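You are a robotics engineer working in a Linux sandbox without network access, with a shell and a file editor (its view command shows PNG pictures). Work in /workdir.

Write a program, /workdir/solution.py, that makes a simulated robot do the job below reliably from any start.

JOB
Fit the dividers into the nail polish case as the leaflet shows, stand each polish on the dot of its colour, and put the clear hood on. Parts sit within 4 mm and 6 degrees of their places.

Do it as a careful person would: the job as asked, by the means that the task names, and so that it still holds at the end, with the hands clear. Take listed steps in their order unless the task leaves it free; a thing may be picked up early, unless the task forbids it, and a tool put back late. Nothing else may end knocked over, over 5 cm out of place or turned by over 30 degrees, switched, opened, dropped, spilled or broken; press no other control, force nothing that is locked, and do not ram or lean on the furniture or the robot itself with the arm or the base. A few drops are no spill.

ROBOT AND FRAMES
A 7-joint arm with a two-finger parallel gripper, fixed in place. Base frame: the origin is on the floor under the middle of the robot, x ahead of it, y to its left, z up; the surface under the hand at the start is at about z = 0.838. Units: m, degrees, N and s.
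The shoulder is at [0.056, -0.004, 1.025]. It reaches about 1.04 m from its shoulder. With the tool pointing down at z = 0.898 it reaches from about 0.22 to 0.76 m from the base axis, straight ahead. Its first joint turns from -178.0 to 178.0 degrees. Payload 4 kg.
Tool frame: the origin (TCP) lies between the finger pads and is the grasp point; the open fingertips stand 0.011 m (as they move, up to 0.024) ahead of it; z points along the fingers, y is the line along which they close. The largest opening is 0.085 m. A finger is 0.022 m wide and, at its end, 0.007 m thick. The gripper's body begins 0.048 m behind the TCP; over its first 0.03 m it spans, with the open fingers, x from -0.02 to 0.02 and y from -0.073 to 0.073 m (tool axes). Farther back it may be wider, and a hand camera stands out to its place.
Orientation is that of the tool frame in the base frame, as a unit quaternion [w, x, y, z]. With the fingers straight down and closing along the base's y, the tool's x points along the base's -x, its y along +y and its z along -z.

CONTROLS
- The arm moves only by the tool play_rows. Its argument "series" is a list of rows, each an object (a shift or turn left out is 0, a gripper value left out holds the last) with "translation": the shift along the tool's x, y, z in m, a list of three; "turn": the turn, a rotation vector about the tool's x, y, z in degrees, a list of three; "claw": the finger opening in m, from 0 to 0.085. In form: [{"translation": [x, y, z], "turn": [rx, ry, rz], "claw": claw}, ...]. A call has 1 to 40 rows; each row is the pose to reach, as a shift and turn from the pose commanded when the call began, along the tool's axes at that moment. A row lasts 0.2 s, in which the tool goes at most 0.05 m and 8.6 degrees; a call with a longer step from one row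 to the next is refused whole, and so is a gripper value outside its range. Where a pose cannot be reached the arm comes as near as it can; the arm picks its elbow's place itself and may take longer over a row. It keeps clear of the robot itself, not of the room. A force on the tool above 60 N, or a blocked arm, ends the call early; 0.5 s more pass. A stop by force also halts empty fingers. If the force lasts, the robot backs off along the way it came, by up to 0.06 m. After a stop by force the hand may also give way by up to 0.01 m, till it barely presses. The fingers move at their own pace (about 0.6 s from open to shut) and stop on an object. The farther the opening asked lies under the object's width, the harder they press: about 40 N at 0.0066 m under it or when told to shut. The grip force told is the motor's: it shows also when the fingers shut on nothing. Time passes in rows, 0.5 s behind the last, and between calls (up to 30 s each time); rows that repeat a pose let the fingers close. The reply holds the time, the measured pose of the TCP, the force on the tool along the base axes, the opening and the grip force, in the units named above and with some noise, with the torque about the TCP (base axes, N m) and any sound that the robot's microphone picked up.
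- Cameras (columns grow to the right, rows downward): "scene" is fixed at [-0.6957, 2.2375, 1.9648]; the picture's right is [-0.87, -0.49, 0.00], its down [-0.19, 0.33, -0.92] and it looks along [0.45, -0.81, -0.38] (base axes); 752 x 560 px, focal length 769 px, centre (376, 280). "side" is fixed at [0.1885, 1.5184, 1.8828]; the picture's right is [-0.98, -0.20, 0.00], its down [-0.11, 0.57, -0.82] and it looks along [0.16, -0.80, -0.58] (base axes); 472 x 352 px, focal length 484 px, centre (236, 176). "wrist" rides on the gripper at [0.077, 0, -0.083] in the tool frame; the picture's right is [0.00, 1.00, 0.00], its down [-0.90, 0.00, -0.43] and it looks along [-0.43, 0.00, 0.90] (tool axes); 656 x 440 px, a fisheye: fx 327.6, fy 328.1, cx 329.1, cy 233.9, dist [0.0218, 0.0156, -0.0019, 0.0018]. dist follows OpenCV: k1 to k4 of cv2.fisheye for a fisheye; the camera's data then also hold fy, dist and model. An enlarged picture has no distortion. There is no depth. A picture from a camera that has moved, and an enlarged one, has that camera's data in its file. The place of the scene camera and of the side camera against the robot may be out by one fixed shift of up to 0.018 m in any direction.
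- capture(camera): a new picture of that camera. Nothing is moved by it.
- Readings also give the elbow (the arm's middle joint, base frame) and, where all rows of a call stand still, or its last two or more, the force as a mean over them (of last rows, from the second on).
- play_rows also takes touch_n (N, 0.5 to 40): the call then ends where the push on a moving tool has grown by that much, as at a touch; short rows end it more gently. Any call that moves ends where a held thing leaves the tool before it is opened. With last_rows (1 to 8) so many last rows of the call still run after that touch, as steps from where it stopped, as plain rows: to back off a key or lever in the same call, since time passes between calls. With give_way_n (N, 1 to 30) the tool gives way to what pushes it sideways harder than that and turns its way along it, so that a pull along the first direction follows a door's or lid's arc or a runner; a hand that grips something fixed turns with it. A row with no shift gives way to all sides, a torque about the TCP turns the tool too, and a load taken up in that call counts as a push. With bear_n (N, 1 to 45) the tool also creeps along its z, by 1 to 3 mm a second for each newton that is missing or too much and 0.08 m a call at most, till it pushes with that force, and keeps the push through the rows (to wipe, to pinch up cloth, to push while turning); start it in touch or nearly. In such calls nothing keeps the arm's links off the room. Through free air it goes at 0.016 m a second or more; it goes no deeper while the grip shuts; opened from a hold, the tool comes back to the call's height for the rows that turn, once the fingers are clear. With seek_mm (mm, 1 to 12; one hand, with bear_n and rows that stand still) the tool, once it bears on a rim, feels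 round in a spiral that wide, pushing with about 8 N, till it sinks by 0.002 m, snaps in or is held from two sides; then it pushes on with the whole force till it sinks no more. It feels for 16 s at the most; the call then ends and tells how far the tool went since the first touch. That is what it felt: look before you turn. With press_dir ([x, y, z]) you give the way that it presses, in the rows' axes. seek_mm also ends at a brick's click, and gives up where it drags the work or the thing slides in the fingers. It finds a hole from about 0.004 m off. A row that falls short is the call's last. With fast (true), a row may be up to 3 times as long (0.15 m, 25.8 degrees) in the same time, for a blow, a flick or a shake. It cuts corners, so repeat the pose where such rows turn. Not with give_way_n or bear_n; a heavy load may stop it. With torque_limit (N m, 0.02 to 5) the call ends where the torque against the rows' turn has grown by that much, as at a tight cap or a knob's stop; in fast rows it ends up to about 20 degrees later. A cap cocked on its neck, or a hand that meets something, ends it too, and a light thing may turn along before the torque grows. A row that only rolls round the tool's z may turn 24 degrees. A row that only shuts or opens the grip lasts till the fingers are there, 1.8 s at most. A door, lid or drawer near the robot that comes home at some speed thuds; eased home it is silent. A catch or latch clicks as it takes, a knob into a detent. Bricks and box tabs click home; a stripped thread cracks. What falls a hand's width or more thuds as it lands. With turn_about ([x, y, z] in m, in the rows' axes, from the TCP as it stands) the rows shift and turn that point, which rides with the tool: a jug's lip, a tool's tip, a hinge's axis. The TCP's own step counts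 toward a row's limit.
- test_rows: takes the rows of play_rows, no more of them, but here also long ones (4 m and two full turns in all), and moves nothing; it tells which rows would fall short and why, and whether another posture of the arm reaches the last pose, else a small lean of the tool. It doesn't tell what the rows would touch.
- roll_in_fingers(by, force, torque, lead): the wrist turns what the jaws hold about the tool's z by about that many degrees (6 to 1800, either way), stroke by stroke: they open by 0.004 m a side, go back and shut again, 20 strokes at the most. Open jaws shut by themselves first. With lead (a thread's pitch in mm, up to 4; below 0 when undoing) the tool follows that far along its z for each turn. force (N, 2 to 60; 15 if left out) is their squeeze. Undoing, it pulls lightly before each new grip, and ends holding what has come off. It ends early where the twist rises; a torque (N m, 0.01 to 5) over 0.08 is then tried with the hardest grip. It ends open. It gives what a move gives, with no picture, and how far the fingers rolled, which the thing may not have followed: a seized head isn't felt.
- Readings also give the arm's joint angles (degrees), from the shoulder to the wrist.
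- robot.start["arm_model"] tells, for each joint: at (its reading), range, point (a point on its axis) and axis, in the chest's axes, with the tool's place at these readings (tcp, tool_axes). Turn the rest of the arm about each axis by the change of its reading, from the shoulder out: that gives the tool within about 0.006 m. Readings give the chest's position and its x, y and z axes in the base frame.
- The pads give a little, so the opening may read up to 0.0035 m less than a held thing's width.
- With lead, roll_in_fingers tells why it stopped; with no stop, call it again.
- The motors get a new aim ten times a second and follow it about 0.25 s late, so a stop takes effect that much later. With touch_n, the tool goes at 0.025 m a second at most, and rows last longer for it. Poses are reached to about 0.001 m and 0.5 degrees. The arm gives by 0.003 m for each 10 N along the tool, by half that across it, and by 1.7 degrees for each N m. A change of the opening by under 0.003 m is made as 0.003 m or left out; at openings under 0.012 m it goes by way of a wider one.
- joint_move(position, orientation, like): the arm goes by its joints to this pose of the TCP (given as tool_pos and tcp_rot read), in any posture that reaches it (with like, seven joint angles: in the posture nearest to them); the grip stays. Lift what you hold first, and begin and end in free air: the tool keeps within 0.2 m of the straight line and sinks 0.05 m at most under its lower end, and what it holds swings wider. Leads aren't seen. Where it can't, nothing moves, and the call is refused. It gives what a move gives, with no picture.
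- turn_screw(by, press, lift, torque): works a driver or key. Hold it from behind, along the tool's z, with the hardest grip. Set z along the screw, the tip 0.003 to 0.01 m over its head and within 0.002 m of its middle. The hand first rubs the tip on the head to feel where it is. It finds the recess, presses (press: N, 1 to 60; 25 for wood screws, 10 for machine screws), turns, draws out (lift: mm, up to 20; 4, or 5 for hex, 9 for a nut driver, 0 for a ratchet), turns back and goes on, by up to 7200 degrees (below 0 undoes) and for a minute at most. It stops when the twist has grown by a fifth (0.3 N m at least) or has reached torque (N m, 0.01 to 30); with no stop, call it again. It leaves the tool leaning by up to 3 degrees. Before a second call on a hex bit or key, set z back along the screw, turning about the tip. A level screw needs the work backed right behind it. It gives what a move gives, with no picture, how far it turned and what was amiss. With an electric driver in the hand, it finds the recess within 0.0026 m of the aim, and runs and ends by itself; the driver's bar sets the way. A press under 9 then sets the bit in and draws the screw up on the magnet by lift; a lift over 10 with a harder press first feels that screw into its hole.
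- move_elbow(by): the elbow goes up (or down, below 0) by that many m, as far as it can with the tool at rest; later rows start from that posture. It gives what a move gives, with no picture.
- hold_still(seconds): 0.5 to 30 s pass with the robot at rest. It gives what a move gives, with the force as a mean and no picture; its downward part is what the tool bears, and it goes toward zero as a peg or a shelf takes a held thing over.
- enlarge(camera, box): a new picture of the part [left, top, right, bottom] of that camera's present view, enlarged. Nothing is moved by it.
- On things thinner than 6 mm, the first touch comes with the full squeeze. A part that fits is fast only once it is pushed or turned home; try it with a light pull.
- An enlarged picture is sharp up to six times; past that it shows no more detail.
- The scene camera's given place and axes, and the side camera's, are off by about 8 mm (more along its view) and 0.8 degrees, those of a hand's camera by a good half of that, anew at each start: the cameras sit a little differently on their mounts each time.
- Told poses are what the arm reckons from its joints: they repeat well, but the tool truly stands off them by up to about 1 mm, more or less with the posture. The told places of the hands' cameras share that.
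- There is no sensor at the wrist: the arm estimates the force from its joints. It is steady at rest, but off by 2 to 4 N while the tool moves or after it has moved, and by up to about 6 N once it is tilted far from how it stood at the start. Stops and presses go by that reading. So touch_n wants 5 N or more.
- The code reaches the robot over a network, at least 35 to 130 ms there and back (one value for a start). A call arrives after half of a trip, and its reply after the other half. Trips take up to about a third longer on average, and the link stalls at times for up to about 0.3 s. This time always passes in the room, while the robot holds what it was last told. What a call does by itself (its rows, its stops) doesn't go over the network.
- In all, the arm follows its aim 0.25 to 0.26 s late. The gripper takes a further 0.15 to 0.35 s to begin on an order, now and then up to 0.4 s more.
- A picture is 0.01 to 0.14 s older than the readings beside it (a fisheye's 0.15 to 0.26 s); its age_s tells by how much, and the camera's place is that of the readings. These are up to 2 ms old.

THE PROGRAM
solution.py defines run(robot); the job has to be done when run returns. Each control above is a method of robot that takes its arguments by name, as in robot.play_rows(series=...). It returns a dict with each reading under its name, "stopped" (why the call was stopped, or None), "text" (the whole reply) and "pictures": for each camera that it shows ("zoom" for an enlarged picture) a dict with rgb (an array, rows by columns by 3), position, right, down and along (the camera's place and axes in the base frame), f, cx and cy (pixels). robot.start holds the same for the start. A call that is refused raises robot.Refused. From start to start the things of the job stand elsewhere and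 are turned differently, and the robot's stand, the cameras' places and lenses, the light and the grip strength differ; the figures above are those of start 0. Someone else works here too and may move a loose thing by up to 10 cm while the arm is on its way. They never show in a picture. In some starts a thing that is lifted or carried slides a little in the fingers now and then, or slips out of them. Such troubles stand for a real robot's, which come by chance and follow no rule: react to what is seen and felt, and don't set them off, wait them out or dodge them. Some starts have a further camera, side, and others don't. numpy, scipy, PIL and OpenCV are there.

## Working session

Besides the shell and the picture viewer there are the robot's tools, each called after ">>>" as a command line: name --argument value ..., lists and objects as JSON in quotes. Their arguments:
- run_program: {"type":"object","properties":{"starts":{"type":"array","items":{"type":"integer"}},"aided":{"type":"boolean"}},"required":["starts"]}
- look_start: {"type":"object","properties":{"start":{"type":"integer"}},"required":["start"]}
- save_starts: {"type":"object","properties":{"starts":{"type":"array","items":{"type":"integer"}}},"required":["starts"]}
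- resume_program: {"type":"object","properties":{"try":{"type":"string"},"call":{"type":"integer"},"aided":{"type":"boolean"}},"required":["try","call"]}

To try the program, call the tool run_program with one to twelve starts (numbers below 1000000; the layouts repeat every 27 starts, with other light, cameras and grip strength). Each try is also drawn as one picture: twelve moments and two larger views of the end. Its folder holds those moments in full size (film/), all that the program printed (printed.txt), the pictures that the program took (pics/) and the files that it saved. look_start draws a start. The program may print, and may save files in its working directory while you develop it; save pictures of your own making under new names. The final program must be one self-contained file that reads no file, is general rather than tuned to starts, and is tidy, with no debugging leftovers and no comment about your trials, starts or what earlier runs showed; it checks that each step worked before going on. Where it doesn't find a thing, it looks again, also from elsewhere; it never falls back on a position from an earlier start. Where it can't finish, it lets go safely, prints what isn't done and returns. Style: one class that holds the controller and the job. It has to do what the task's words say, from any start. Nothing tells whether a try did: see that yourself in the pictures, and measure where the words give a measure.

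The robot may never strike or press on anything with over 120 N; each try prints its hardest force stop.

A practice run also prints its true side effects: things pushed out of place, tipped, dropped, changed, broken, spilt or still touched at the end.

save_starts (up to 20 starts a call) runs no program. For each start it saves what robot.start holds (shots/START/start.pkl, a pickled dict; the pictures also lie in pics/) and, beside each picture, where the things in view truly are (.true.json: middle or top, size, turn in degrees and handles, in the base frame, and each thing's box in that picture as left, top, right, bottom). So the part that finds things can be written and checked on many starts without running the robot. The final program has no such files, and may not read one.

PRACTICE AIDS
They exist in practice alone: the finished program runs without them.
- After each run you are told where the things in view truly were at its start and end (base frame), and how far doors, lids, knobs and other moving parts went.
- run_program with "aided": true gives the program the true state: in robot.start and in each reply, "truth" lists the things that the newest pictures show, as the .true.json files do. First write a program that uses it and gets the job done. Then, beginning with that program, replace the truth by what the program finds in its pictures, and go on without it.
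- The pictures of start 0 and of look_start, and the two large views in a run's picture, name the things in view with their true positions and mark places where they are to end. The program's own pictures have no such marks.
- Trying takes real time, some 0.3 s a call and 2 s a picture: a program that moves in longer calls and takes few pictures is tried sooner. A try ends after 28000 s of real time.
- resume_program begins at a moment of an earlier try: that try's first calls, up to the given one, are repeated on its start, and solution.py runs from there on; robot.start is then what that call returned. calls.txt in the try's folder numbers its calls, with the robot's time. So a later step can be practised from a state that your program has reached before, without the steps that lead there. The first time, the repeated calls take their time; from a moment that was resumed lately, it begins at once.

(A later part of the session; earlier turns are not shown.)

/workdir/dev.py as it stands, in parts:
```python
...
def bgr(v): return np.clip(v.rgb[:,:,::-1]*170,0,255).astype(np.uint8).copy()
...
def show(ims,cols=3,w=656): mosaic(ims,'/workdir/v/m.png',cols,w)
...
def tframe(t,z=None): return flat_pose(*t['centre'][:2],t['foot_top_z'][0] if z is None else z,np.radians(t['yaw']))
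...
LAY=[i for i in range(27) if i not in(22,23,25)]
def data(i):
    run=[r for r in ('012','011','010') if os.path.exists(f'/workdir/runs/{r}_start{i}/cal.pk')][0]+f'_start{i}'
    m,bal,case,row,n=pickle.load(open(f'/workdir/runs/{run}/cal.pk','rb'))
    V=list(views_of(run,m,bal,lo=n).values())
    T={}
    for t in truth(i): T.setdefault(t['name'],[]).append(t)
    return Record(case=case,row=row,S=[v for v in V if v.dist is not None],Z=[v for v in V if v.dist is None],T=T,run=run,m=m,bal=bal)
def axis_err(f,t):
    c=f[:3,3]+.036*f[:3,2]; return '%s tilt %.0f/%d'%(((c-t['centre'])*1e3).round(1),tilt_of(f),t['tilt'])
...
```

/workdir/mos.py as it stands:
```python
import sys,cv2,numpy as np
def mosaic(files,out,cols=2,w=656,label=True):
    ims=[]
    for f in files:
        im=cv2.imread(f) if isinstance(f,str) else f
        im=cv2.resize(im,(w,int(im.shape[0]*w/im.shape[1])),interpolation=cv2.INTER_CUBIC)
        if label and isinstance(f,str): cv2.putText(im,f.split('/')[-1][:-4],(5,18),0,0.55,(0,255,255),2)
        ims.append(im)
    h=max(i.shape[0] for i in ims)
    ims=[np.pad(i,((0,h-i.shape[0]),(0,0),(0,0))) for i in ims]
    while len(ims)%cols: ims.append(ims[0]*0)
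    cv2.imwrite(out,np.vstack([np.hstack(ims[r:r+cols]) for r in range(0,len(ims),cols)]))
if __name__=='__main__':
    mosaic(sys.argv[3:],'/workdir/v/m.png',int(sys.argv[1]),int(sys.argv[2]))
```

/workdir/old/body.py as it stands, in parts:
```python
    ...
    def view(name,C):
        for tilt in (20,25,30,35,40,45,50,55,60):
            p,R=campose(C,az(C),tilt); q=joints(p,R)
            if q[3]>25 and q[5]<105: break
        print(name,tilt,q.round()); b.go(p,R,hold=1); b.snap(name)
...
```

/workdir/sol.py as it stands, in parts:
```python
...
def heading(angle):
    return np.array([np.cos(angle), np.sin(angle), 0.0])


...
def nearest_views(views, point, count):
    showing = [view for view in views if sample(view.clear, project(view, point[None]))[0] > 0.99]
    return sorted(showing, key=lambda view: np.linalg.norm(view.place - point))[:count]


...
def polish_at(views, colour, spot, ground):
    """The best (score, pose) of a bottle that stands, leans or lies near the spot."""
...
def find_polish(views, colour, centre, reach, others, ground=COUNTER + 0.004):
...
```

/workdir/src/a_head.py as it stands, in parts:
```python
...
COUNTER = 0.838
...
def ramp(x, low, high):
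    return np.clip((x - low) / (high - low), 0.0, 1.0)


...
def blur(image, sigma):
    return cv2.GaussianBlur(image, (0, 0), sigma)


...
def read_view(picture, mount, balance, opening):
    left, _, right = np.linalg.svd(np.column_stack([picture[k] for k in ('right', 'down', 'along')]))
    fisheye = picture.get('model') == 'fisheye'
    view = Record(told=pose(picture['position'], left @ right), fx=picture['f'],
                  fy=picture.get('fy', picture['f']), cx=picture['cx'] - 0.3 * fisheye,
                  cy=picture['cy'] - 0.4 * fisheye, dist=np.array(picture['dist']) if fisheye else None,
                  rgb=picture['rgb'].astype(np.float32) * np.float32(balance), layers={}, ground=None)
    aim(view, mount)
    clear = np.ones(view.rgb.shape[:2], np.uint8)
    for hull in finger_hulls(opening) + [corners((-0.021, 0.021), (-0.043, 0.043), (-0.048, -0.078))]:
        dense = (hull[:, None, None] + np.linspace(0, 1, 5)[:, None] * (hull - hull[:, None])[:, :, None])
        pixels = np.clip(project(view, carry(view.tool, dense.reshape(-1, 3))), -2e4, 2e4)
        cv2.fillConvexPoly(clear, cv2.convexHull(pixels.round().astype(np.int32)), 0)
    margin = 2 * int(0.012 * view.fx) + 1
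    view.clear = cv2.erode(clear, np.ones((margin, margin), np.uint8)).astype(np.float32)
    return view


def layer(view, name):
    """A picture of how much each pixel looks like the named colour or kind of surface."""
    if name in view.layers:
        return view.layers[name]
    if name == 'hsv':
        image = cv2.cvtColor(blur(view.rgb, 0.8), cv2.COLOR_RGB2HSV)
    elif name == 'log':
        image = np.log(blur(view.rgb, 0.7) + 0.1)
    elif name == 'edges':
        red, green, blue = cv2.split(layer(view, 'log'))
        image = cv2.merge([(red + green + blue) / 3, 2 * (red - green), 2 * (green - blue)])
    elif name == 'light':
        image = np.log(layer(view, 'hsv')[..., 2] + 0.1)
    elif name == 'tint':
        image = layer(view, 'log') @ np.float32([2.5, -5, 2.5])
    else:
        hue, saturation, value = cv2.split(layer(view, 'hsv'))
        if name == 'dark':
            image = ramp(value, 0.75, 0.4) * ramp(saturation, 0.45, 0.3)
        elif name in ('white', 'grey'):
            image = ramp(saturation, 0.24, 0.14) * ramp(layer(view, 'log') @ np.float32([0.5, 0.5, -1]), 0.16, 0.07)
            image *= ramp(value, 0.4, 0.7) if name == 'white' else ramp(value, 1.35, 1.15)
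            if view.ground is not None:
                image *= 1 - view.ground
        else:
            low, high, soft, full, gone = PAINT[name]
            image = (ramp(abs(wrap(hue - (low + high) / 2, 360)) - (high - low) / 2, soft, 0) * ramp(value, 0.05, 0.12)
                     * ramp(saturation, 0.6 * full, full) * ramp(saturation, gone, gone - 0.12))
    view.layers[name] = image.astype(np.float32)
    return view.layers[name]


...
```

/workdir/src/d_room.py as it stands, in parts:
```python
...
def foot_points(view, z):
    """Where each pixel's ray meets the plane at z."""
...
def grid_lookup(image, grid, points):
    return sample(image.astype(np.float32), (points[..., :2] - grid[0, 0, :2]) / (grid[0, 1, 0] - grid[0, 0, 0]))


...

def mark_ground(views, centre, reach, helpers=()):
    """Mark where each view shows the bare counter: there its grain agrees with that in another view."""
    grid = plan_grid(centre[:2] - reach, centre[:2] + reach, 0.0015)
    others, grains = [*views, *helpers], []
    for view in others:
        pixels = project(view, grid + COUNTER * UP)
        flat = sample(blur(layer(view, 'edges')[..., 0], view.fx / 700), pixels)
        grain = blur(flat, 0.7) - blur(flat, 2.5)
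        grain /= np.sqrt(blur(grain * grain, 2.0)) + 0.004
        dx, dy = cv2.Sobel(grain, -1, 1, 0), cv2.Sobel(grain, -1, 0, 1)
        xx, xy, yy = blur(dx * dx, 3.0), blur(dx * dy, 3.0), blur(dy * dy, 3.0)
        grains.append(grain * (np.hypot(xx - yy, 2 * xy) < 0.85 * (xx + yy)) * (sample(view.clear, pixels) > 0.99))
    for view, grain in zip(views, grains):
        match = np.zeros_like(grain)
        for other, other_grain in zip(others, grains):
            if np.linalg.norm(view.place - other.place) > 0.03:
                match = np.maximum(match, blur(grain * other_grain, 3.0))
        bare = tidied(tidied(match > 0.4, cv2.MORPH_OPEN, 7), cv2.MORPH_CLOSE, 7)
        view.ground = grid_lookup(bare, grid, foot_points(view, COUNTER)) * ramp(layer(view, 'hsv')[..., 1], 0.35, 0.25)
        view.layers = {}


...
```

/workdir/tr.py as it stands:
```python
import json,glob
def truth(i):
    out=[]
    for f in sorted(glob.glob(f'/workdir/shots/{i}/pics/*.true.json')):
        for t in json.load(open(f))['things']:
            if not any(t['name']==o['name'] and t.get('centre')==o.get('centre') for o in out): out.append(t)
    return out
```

View /workdir/v/m.png

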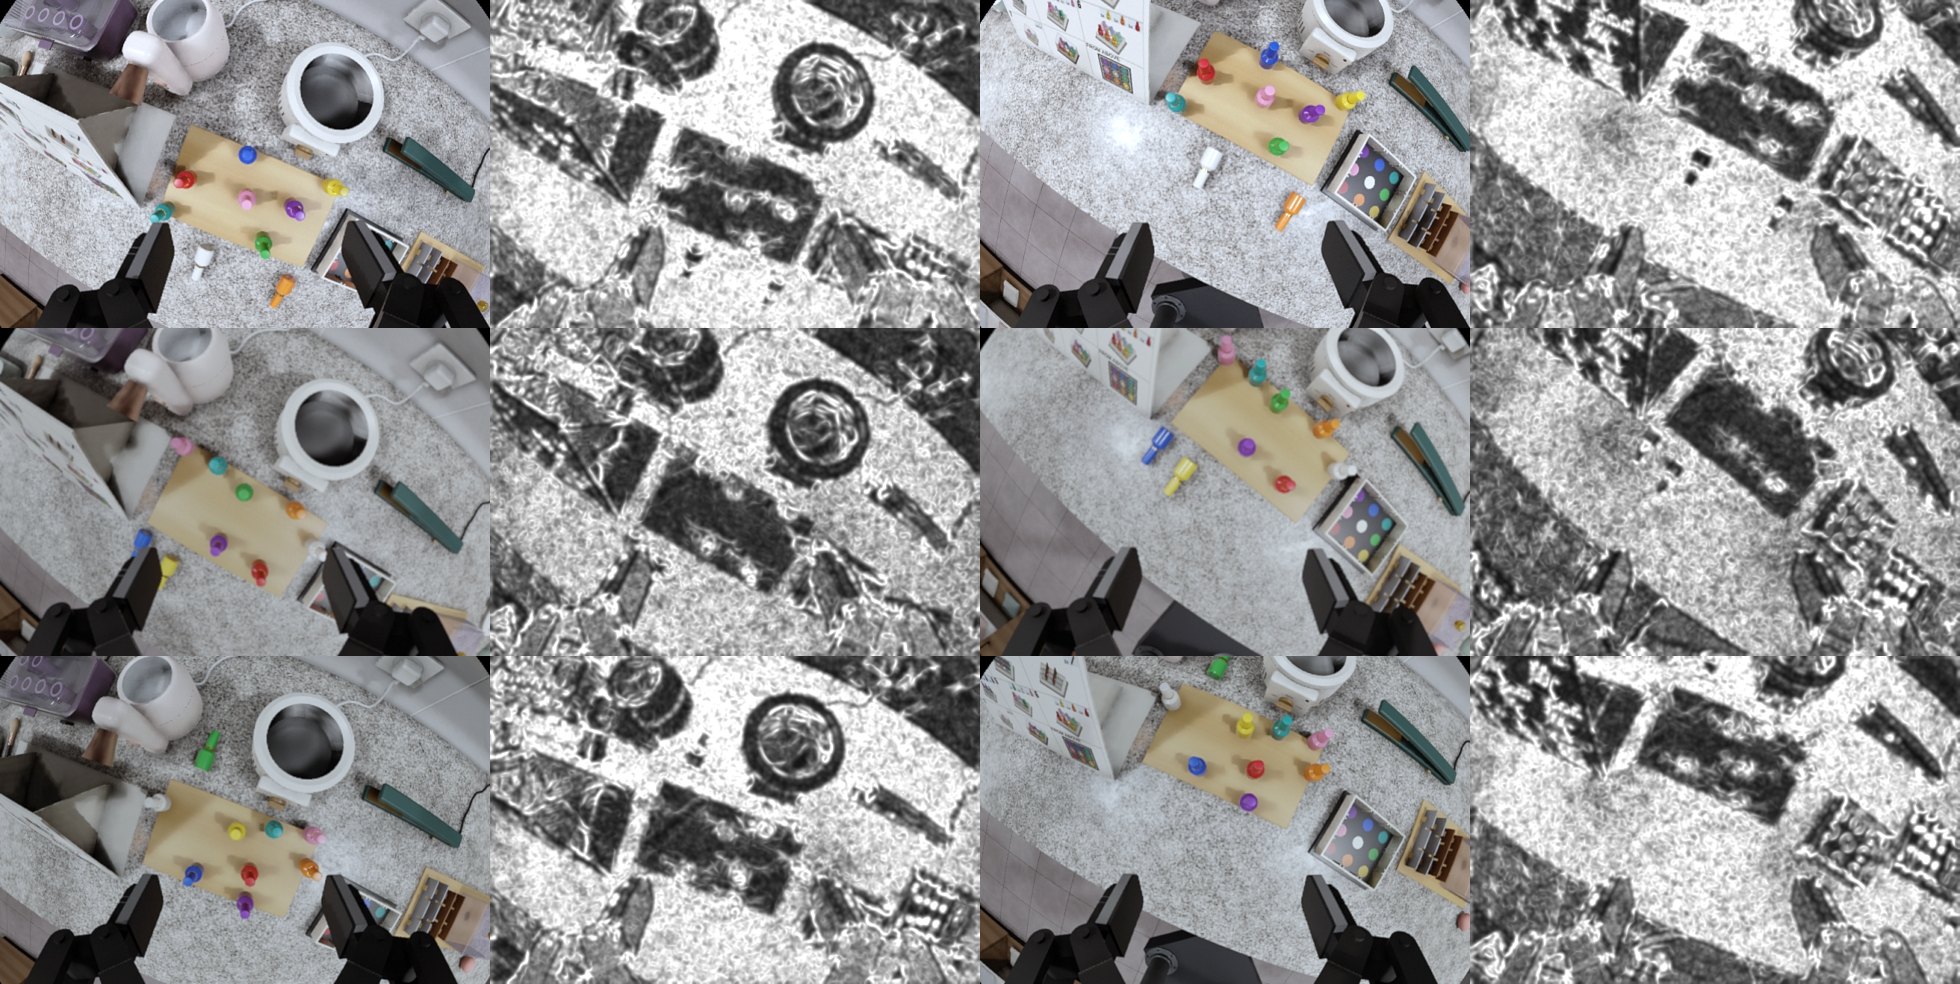

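```bash
cd /workdir && python3 - <<'E'
s=open('src/a_head.py').read()
s=s.replace("layers={}, ground=None)","layers={})")
s=s.replace('''    elif name == 'tint':''','''    elif name == 'ground':
        image = speckle(view) if view.dist is None else np.zeros_like(view.clear)
    elif name == 'tint':''')
s=s.replace('''            if view.ground is not None:
                image *= 1 - view.ground
''','''            image *= 1 - layer(view, 'ground')
''')
s=s.replace('''def layer(view, name):''','''def speckle(view):
    """Where an enlarged picture shows the counter's grain, whose edges run every way."""
    millimetre = np.clip(view.fx * 1e-3 * max(-view.axes[2, 2], 0.5) / (view.place[2] - COUNTER), 1.3, 12)
    smooth = blur(layer(view, 'edges')[..., 0], 0.5 * millimetre)
    slopes = np.stack([cv2.Sobel(smooth, -1, 1, 0), cv2.Sobel(smooth, -1, 0, 1)]) * millimetre / 8
    dx, dy = slopes / (np.hypot(*slopes) + 0.02)
    xx, xy, yy = (blur(product, 1.5 * millimetre) for product in (dx * dx, dx * dy, dy * dy))
    return ramp(blur(xx + yy - np.hypot(xx - yy, 2 * xy), millimetre), 0.06, 0.2)


def layer(view, name):''')
open('src/a_head.py','w').write(s)
s=open('src/d_room.py').read()
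s=s.replace('''        view.ground = grid_lookup(bare, grid, foot_points(view, COUNTER)) * ramp(layer(view, 'hsv')[..., 1], 0.35, 0.25)
        view.layers = {}
''','''        plain = ramp(layer(view, 'hsv')[..., 1], 0.35, 0.25)
        view.layers = {'ground': grid_lookup(bare, grid, foot_points(view, COUNTER)) * plain}
''').replace("view.ground","layer(view, 'ground')")
s=s.replace("def mark_ground(views, centre, reach, helpers=()):","def mark_ground(views, centre, reach):").replace("    others, grains = [*views, *helpers], []\n    for view in others:","    grains = []\n    for view in views:").replace("zip(others, grains)","zip(views, grains)")
open('src/d_room.py','w').write(s)
E
cat > t10.py <<'E'
from dev import *
def one(i):
    d=data(i); S=d.S; c=d.case[:3,3]; mark_ground(S,c,.65)
    things={'case':d.case,'hood':tframe(d.T['clear hood'][0])}
    for k,n in (('grey','long grey divider'),('brown','short brown divider')):
        for j,t in enumerate(d.T[n]): things[k+' %d'%j]=tframe(t)
    t=d.T['white nail polish'][0]
    r=find_polish(S,'white',c,.6,things); s='%2d'%i
    for sc,f in r[:6]:
        spot=f[:3,3]+.02*f[:3,2]; near=nearest_views(d.Z,spot,3)
        true=np.linalg.norm(spot[:2]-t['centre'][:2])<.03
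        if not near: continue
        s2,f2=polish_at(near,'white',spot,COUNTER+.004)
        s+=' | %.2f>%.2f(%d)'%(sc,s2,len(near))+(' * '+axis_err(f2,t) if true else '')
    return s
if __name__=='__main__':
    from multiprocessing import Pool
    cv2.setNumThreads(1)
    for s in Pool(2).imap(one,[i for i in LAY if i not in(3,6,10,15)]): print(s,flush=True)
E
OMP_NUM_THREADS=1 OPENBLAS_NUM_THREADS=1 python3 t10.py
```

```text
 0 | 0.46>0.44(3) * [ 0.2 -0.   0.6] tilt 0/0 | 0.10>0.05(2) | 0.09>0.06(1) | 0.08>0.02(2)
 1 | 0.36>0.36(3) * [ 1.4 -0.9  0.6] tilt 0/0 | 0.10>0.20(1) | 0.09>0.09(2) | 0.08>0.07(1)
 2 | 0.53>0.57(3) * [ 0.6 -0.1 -0.1] tilt 0/0
 4 | 0.34>0.32(3) * [-0.6  0.3 -1.5] tilt 0/0 | 0.09>0.08(1) | 0.09>0.02(1) | 0.08>0.07(1)
 5 | 0.36>0.41(3) * [1.9 0.9 1.4] tilt 0/0 | 0.13>0.03(2) | 0.13>0.03(2) | 0.12>0.01(1)
 7 | 0.66>0.44(3) * [-0.  -0.1  0.6] tilt 0/0
 8 | 0.46>0.47(3) * [ 0.6 -0.7  1. ] tilt 0/0 | 0.13>0.01(1) | 0.11>0.02(1) | 0.10>0.00(1)
 9 | 0.32>0.31(3) * [0.7 0.3 1.6] tilt 0/0
11 | 0.47>0.39(3) * [ 0.5  0.3 -0.3] tilt 0/0
12 | 0.63>0.43(3) * [-0.   0.   1.1] tilt 0/0 | 0.12>0.02(2)
13 | 0.36>0.30(3) * [-0.3  0.8  0.1] tilt 0/0 | 0.11>0.02(1)
14 | 0.61>0.42(3) * [ 0.3 -0.3  1.7] tilt 0/0 | 0.08>0.06(1) | 0.07>0.01(2)
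16 | 0.65>0.35(3) * [ 0.8 -0.2 -0.1] tilt 0/0 | 0.14>0.08(2) | 0.13>0.03(1) | 0.13>0.02(1)
17 | 0.33>0.29(3) * [-0.1  0.1 -1.6] tilt 0/0 | 0.09>0.01(2) | 0.08>0.03(2)
18 | 0.75>0.42(3) * [-0.9 -0.4  1.9] tilt 0/0
19 | 0.14>0.02(1) | 0.11>0.03(1) | 0.11>0.24(3) * [-3.2 -3.2 -0.5] tilt 90/91 | 0.10>0.09(1)
20 | 0.36>0.36(3) * [-1.6 -1.   0.3] tilt 0/0 | 0.08>0.01(1)
21 | 0.46>0.39(3) * [-0.  -0.1  1. ] tilt 0/0
24 | 0.54>0.49(3) * [ 0.1  0.9 -0.6] tilt 0/0 | 0.12>0.03(1) | 0.11>0.08(1)
26 | 0.74>0.41(3) * [ 0.4 -0.6  0.3] tilt 0/0 | 0.16>0.04(1) | 0.14>0.02(1) | 0.07>0.02(2)
```

```bash
cd /workdir
python3 - <<'E'
from dev import *
import collections
R=collections.defaultdict(list)
for i in range(27):
    T=truth(i); D={t['name']:t for t in T}
    c=np.array(D['nail polish case']['centre']); a=0 if c[1]<.2 else np.pi/4
    y=heading(a); x=heading(a-np.pi/2)
    b=[np.array(t['centre']) for t in T if t['name'] in('polish board','divider board','clear hood')]
    y0=np.mean([p@y for p in b])
    for t in T:
        if 'polish' in t['name'] or 'divider' in t['name'] or 'centre' not in t: continue
        p=np.array(t['centre']); R[t['name']].append((i,round((p-c)@x,2),round(p@y-y0,2),p[2],t.get('size'),t.get('foot_top_z')))
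for k,v in R.items(): print(k,len(v),'x',min(a[1] for a in v),max(a[1] for a in v),'y',min(a[2] for a in v),max(a[2] for a in v),v[0][3:])
E
python3 - <<'E'
from dev import *
ims=[]
for i in (3,10,15):
    d=data(i); ims+=[bgr(d.S[6]),bgr(d.S[5])]
show(ims,3,600)
E
```

```text
clear hood 27 x 0.34 0.39 y -0.03 0.02 (np.float64(0.898), [0.151, 0.133, 0.104], [0.846, 0.95])
make-up sponge 3 x 0.48 0.49 y -0.14 -0.04 (np.float64(0.857), None, None)
straightener jaw 1 x 0.06 0.06 y 0.12 0.12 (np.float64(0.886), None, None)
```

View /workdir/v/m.png

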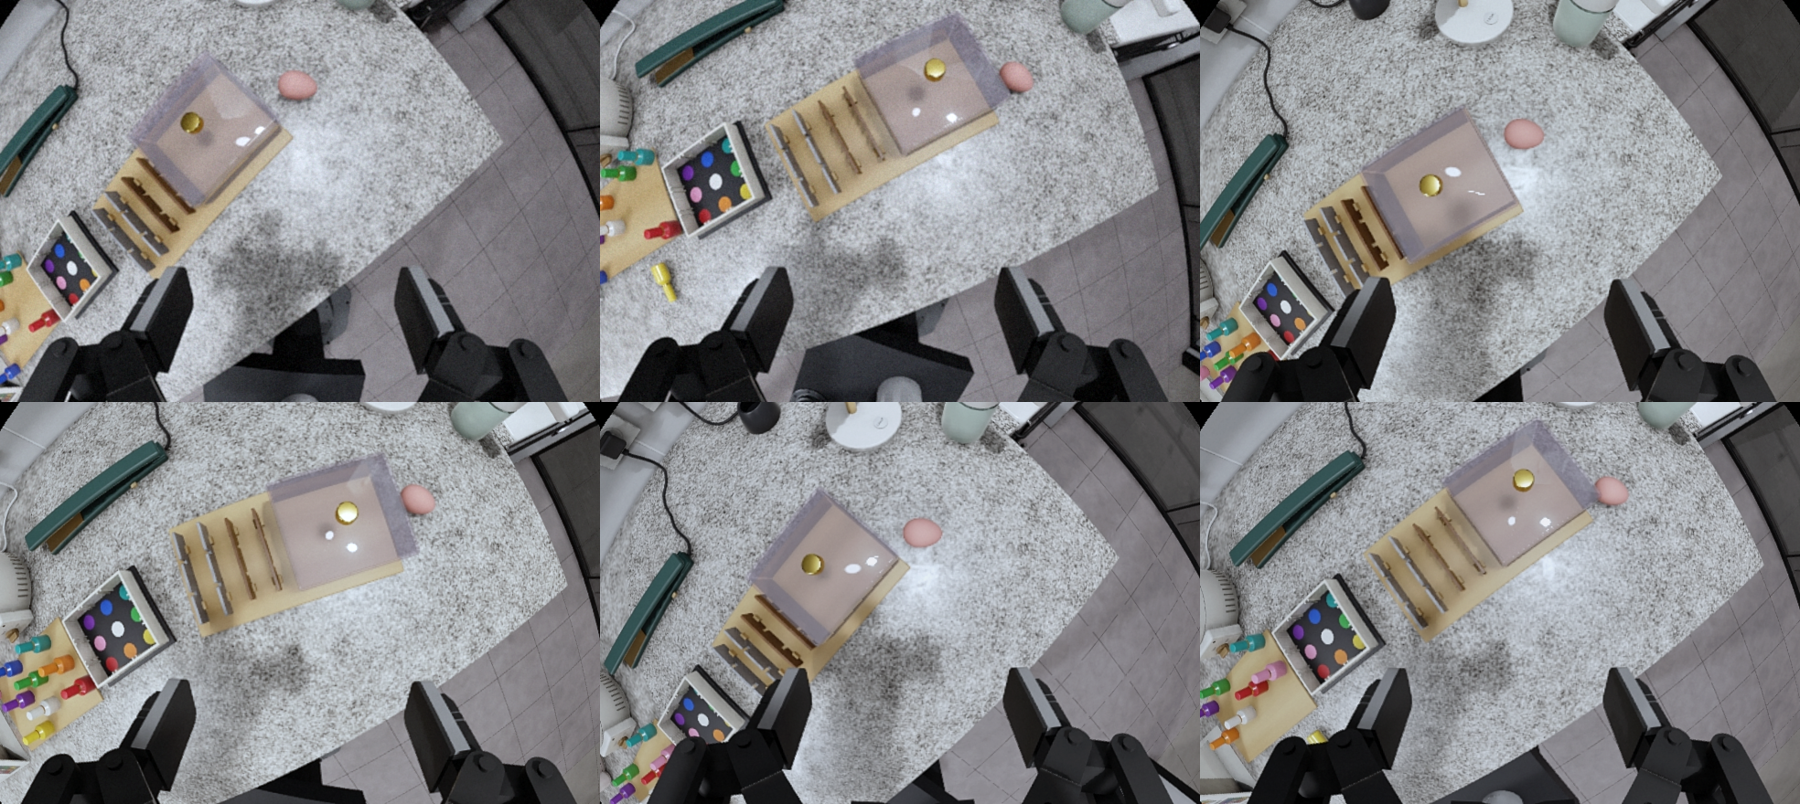

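```bash
cd /workdir && wc -l src/*.py *.py && cat src/a_head.py
```

```text
   265 src/a_head.py
   234 src/b_fit.py
   131 src/c_find.py
   163 src/d_room.py
    63 src/e_arm.py
   135 src/f_robot.py
    58 dev.py
     9 mk.py
    14 mos.py
    27 rec.py
   991 sol.py
   993 solution.py
    19 t10.py
    16 t6.py
    25 t7.py
    29 t8.py
    24 t9.py
     7 tr.py
    77 x1.py
    40 x1b.py
  3320 total
"""Assemble the nail polish case: dividers, nine polishes, hood."""
from types import SimpleNamespace as Record

import cv2
import numpy as np
from scipy import ndimage
from scipy.optimize import least_squares
from scipy.spatial.transform import Rotation

# Measures in m. Heights of parts count from their own foot.
COUNTER = 0.838
BOARD = COUNTER + 0.008
FLOOR = COUNTER + 0.012
WALL = 0.034
BASE = np.array([0.078, 0.069])
RIM = np.array([0.0707, 0.0616])
PITCH = np.array([0.046, 0.040])
DOT = 0.012
PLATE = 0.004
LENGTH = {'grey': 0.1312, 'brown': 0.1132}
SLOT = {'grey': 0.023, 'brown': 0.020}
HOOD = np.array([0.0755, 0.0665, 0.0787])
KNOB, KNOB_TOP = 0.012, 0.104
BODY = np.array([[0.0, 0.0135], [0.002, 0.0148], [0.029, 0.0148], [0.031, 0.0135], [0.036, 0.008]])
CAP = np.array([[0.037, 0.0082], [0.0705, 0.0076], [0.072, 0.006]])

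# The leaflet's order, with each dot's place in the case's own axes.
DOTS = {'teal': (1, 1), 'blue': (0, 1), 'purple': (-1, 1),
        'green': (1, 0), 'white': (0, 0), 'pink': (-1, 0),
        'yellow': (1, -1), 'orange': (0, -1), 'red': (-1, -1)}
# A colour's range of hue, how softly that ends, and the saturations at which it is full and gone again.
PAINT = {'teal': (165, 192, 10, 0.33, 2), 'blue': (215, 240, 10, 0.40, 2), 'purple': (262, 292, 10, 0.40, 2),
         'green': (95, 145, 12, 0.36, 2), 'pink': (308, 343, 8, 0.18, 0.62), 'yellow': (51, 66, 4, 0.38, 2),
         'orange': (20, 34, 4, 0.52, 2), 'red': (348, 371, 7, 0.52, 2), 'wood': (37, 48, 4, 0.20, 0.8),
         'brown': (8, 30, 5, 0.30, 2), 'brass': (44, 58, 4, 0.48, 2)}

UP = np.array([0.0, 0.0, 1.0])
CAMERA = np.array([0.077, 0.0, -0.083])
CAMERA_AXES = np.array([[0.0, -0.9028, -0.43], [1.0, 0.0, 0.0], [0.0, -0.43, 0.9028]])
OPEN = 0.085


# ------------------------------------------------------------------ geometry

def unit(v):
    return v / np.maximum(np.linalg.norm(v, axis=-1, keepdims=True), 1e-12)


def ramp(x, low, high):
    return np.clip((x - low) / (high - low), 0.0, 1.0)


def wrap(angle, period=2 * np.pi):
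    return (angle + period / 2) % period - period / 2


def spin(vector):
    return cv2.Rodrigues(np.asarray(vector, float))[0]


def turn_of(axes):
    return Rotation.from_matrix(axes).as_rotvec()


def heading(angle):
    return np.array([np.cos(angle), np.sin(angle), 0.0])


def azimuth(v):
    return np.arctan2(v[1], v[0])


def level(point, z):
    return np.array([point[0], point[1], z])


def pose(place, axes):
    matrix = np.eye(4)
    matrix[:3, :3], matrix[:3, 3] = axes, place
    return matrix


def flat_pose(x, y, z, yaw):
    return pose([x, y, z], spin(yaw * UP))


def shifted(frame, shift):
    return pose(frame[:3, 3] + shift, frame[:3, :3])


def nudged(frame, change):
    """The frame shifted along, and turned about, its own axes."""
    return frame @ pose(change[:3], spin(change[3:6]))


def carry(frame, points):
    return points @ frame[:3, :3].T + frame[:3, 3]


def tilt_of(frame):
    return np.degrees(np.arccos(np.clip(frame[2, 2], -1, 1)))


def along(axis):
    """Axes whose z is the given direction."""
    x = unit(np.cross(axis, UP)) if abs(axis[2]) < 0.9 else unit(np.cross([0.0, 1.0, 0.0], axis))
    return np.column_stack([x, np.cross(axis, x), axis])


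def hand_axes(yaw, lean=0.0):
    """Fingers down, the tool's x along yaw, the fingers leaning that way by lean."""
    return spin(yaw * UP) @ np.diag([1.0, -1.0, -1.0]) @ spin([0.0, lean, 0.0])


def reach_of_tips(opening):
    """How far the fingertips stand ahead of the TCP."""
    return 0.024 - 0.93 * (0.0571 - np.sqrt(0.0571 ** 2 - (opening / 2 - 0.005) ** 2))


def corners(xs, ys, zs):
    return np.array([[x, y, z] for x in xs for y in ys for z in zs])


def finger_hulls(opening):
    """The fingers and their links as convex point sets in the tool's axes."""
    y, tip = opening / 2, reach_of_tips(opening)
    knee = 0.062 + 0.011 * opening / OPEN
    hulls = [np.vstack([corners((-0.011, 0.011), (y, y + 0.0075), (tip,)),
                        corners((-0.011, 0.011), (y, y + 0.013), (tip - 0.018, tip - 0.038))]),
             np.vstack([corners((-0.018, 0.018), (y, y + 0.029), (tip - 0.038,)),
                        corners((-0.02, 0.02), (0.004, knee), (-0.062, -0.078))])]
    return hulls + [hull * [1, -1, 1] for hull in hulls]


# ------------------------------------------------------------------ pictures

def project(view, points):
    local = (points - view.place) @ view.axes
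    x, y, z = local[..., 0], local[..., 1], local[..., 2]
    if view.dist is None:
        scale = 1 / np.maximum(z, 1e-3)
    else:
        radius = np.maximum(np.hypot(x, y), 1e-9)
        angle = np.arctan2(radius, z)
        scale = angle * np.polyval([*view.dist[::-1], 1.0], np.minimum(angle, 1.4) ** 2) / radius
    return np.stack([view.fx * x * scale + view.cx, view.fy * y * scale + view.cy], -1)


def sample(image, pixels):
    """The image's values at these pixels, 0 outside it."""
    flat = np.clip(pixels.reshape(-1, 2), -9, 9999).astype(np.float32)
    grid = np.vstack([flat, np.zeros((-len(flat) % 1024, 2), np.float32)]).reshape(-1, 1024, 2)
    values = cv2.remap(image, grid, None, cv2.INTER_LINEAR)
    return values.reshape(-1, *image.shape[2:])[:len(flat)].reshape(*pixels.shape[:-1], *image.shape[2:])


def blur(image, sigma):
    return cv2.GaussianBlur(image, (0, 0), sigma)


def aim(view, mount):
    """Set the view's place and axes from the told ones and the camera's error on its mount."""
    true = nudged(view.told, mount)
    view.place, view.axes = true[:3, 3], true[:3, :3]
    view.tool = view.told @ np.linalg.inv(pose(CAMERA, CAMERA_AXES))


def read_view(picture, mount, balance, opening):
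    left, _, right = np.linalg.svd(np.column_stack([picture[k] for k in ('right', 'down', 'along')]))
    fisheye = picture.get('model') == 'fisheye'
    view = Record(told=pose(picture['position'], left @ right), fx=picture['f'],
                  fy=picture.get('fy', picture['f']), cx=picture['cx'] - 0.3 * fisheye,
                  cy=picture['cy'] - 0.4 * fisheye, dist=np.array(picture['dist']) if fisheye else None,
                  rgb=picture['rgb'].astype(np.float32) * np.float32(balance), layers={})
    aim(view, mount)
    clear = np.ones(view.rgb.shape[:2], np.uint8)
    for hull in finger_hulls(opening) + [corners((-0.021, 0.021), (-0.043, 0.043), (-0.048, -0.078))]:
        dense = (hull[:, None, None] + np.linspace(0, 1, 5)[:, None] * (hull - hull[:, None])[:, :, None])
        pixels = np.clip(project(view, carry(view.tool, dense.reshape(-1, 3))), -2e4, 2e4)
        cv2.fillConvexPoly(clear, cv2.convexHull(pixels.round().astype(np.int32)), 0)
    margin = 2 * int(0.012 * view.fx) + 1
    view.clear = cv2.erode(clear, np.ones((margin, margin), np.uint8)).astype(np.float32)
    return view


def speckle(view):
    """Where an enlarged picture shows the counter's grain, whose edges run every way."""
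    millimetre = np.clip(view.fx * 1e-3 * max(-view.axes[2, 2], 0.5) / (view.place[2] - COUNTER), 1.3, 12)
    smooth = blur(layer(view, 'edges')[..., 0], 0.5 * millimetre)
    slopes = np.stack([cv2.Sobel(smooth, -1, 1, 0), cv2.Sobel(smooth, -1, 0, 1)]) * millimetre / 8
    dx, dy = slopes / (np.hypot(*slopes) + 0.02)
    xx, xy, yy = (blur(product, 1.5 * millimetre) for product in (dx * dx, dx * dy, dy * dy))
    return ramp(blur(xx + yy - np.hypot(xx - yy, 2 * xy), millimetre), 0.06, 0.2)


def layer(view, name):
    """A picture of how much each pixel looks like the named colour or kind of surface."""
    if name in view.layers:
        return view.layers[name]
    if name == 'hsv':
        image = cv2.cvtColor(blur(view.rgb, 0.8), cv2.COLOR_RGB2HSV)
    elif name == 'log':
        image = np.log(blur(view.rgb, 0.7) + 0.1)
    elif name == 'edges':
        red, green, blue = cv2.split(layer(view, 'log'))
        image = cv2.merge([(red + green + blue) / 3, 2 * (red - green), 2 * (green - blue)])
    elif name == 'light':
        image = np.log(layer(view, 'hsv')[..., 2] + 0.1)
    elif name == 'ground':
        image = speckle(view) if view.dist is None else np.zeros_like(view.clear)
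    elif name == 'tint':
        image = layer(view, 'log') @ np.float32([2.5, -5, 2.5])
    else:
        hue, saturation, value = cv2.split(layer(view, 'hsv'))
        if name == 'dark':
            image = ramp(value, 0.75, 0.4) * ramp(saturation, 0.45, 0.3)
        elif name in ('white', 'grey'):
            image = ramp(saturation, 0.24, 0.14) * ramp(layer(view, 'log') @ np.float32([0.5, 0.5, -1]), 0.16, 0.07)
            image *= ramp(value, 0.4, 0.7) if name == 'white' else ramp(value, 1.35, 1.15)
            image *= 1 - layer(view, 'ground')
        else:
            low, high, soft, full, gone = PAINT[name]
            image = (ramp(abs(wrap(hue - (low + high) / 2, 360)) - (high - low) / 2, soft, 0) * ramp(value, 0.05, 0.12)
                     * ramp(saturation, 0.6 * full, full) * ramp(saturation, gone, gone - 0.12))
    view.layers[name] = image.astype(np.float32)
    return view.layers[name]


def plan_grid(low, high, step):
    xs, ys = np.arange(low[0], high[0], step), np.arange(low[1], high[1], step)
    return np.stack([*np.meshgrid(xs, ys), np.zeros((len(ys), len(xs)))], -1).astype(np.float32)


def plan_map(views, name, grid, z):
    """A layer seen from above on the plane at z, as a mean over the views."""
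    total, weight = 0.0, 0.3
    for view in views:
        pixels = project(view, grid + z * UP)
        clear = sample(view.clear, pixels)
        total, weight = total + clear * sample(layer(view, name), pixels), weight + clear
    return (total / weight).astype(np.float32)


def peaks(score, count, apart):
    rows, columns = np.nonzero(score == ndimage.maximum_filter(score, apart))
    order = np.argsort(-score[rows, columns])[:count]
    return list(zip(rows[order], columns[order]))


def scan(views, pattern, centre, reach, yaws, count, step=0.002):
    """The best (score, x, y, yaw) of a pattern of (layer, z, points, weight) near the centre."""
    half = int(max(np.linalg.norm(points, axis=1).max() for _, _, points, _ in pattern) / step) + 2
    grid = plan_grid(centre[:2] - reach - half * step, centre[:2] + reach + half * step, step)
    maps = {key: blur(plan_map(views, key[0], grid, key[1]), 0.7) for key in {part[:2] for part in pattern}}
    rows, columns = grid.shape[0] - 2 * half, grid.shape[1] - 2 * half
    best, best_yaw = np.full((rows, columns), -9, np.float32), np.zeros((rows, columns))
    for yaw in yaws:
        score = np.zeros((rows, columns), np.float32)
        for name, z, points, weight in pattern:
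            for i, j in np.round(points @ spin(yaw * UP)[:2, :2].T / step).astype(int) + half:
                score += maps[name, z][j:j + rows, i:i + columns] * np.float32(weight / len(points))
        best_yaw[score > best] = yaw
        best = np.maximum(best, score)
    return [(float(best[j, i]), *grid[j + half, i + half, :2].astype(float), best_yaw[j, i])
            for j, i in peaks(best, count, int(0.03 / step))]
```

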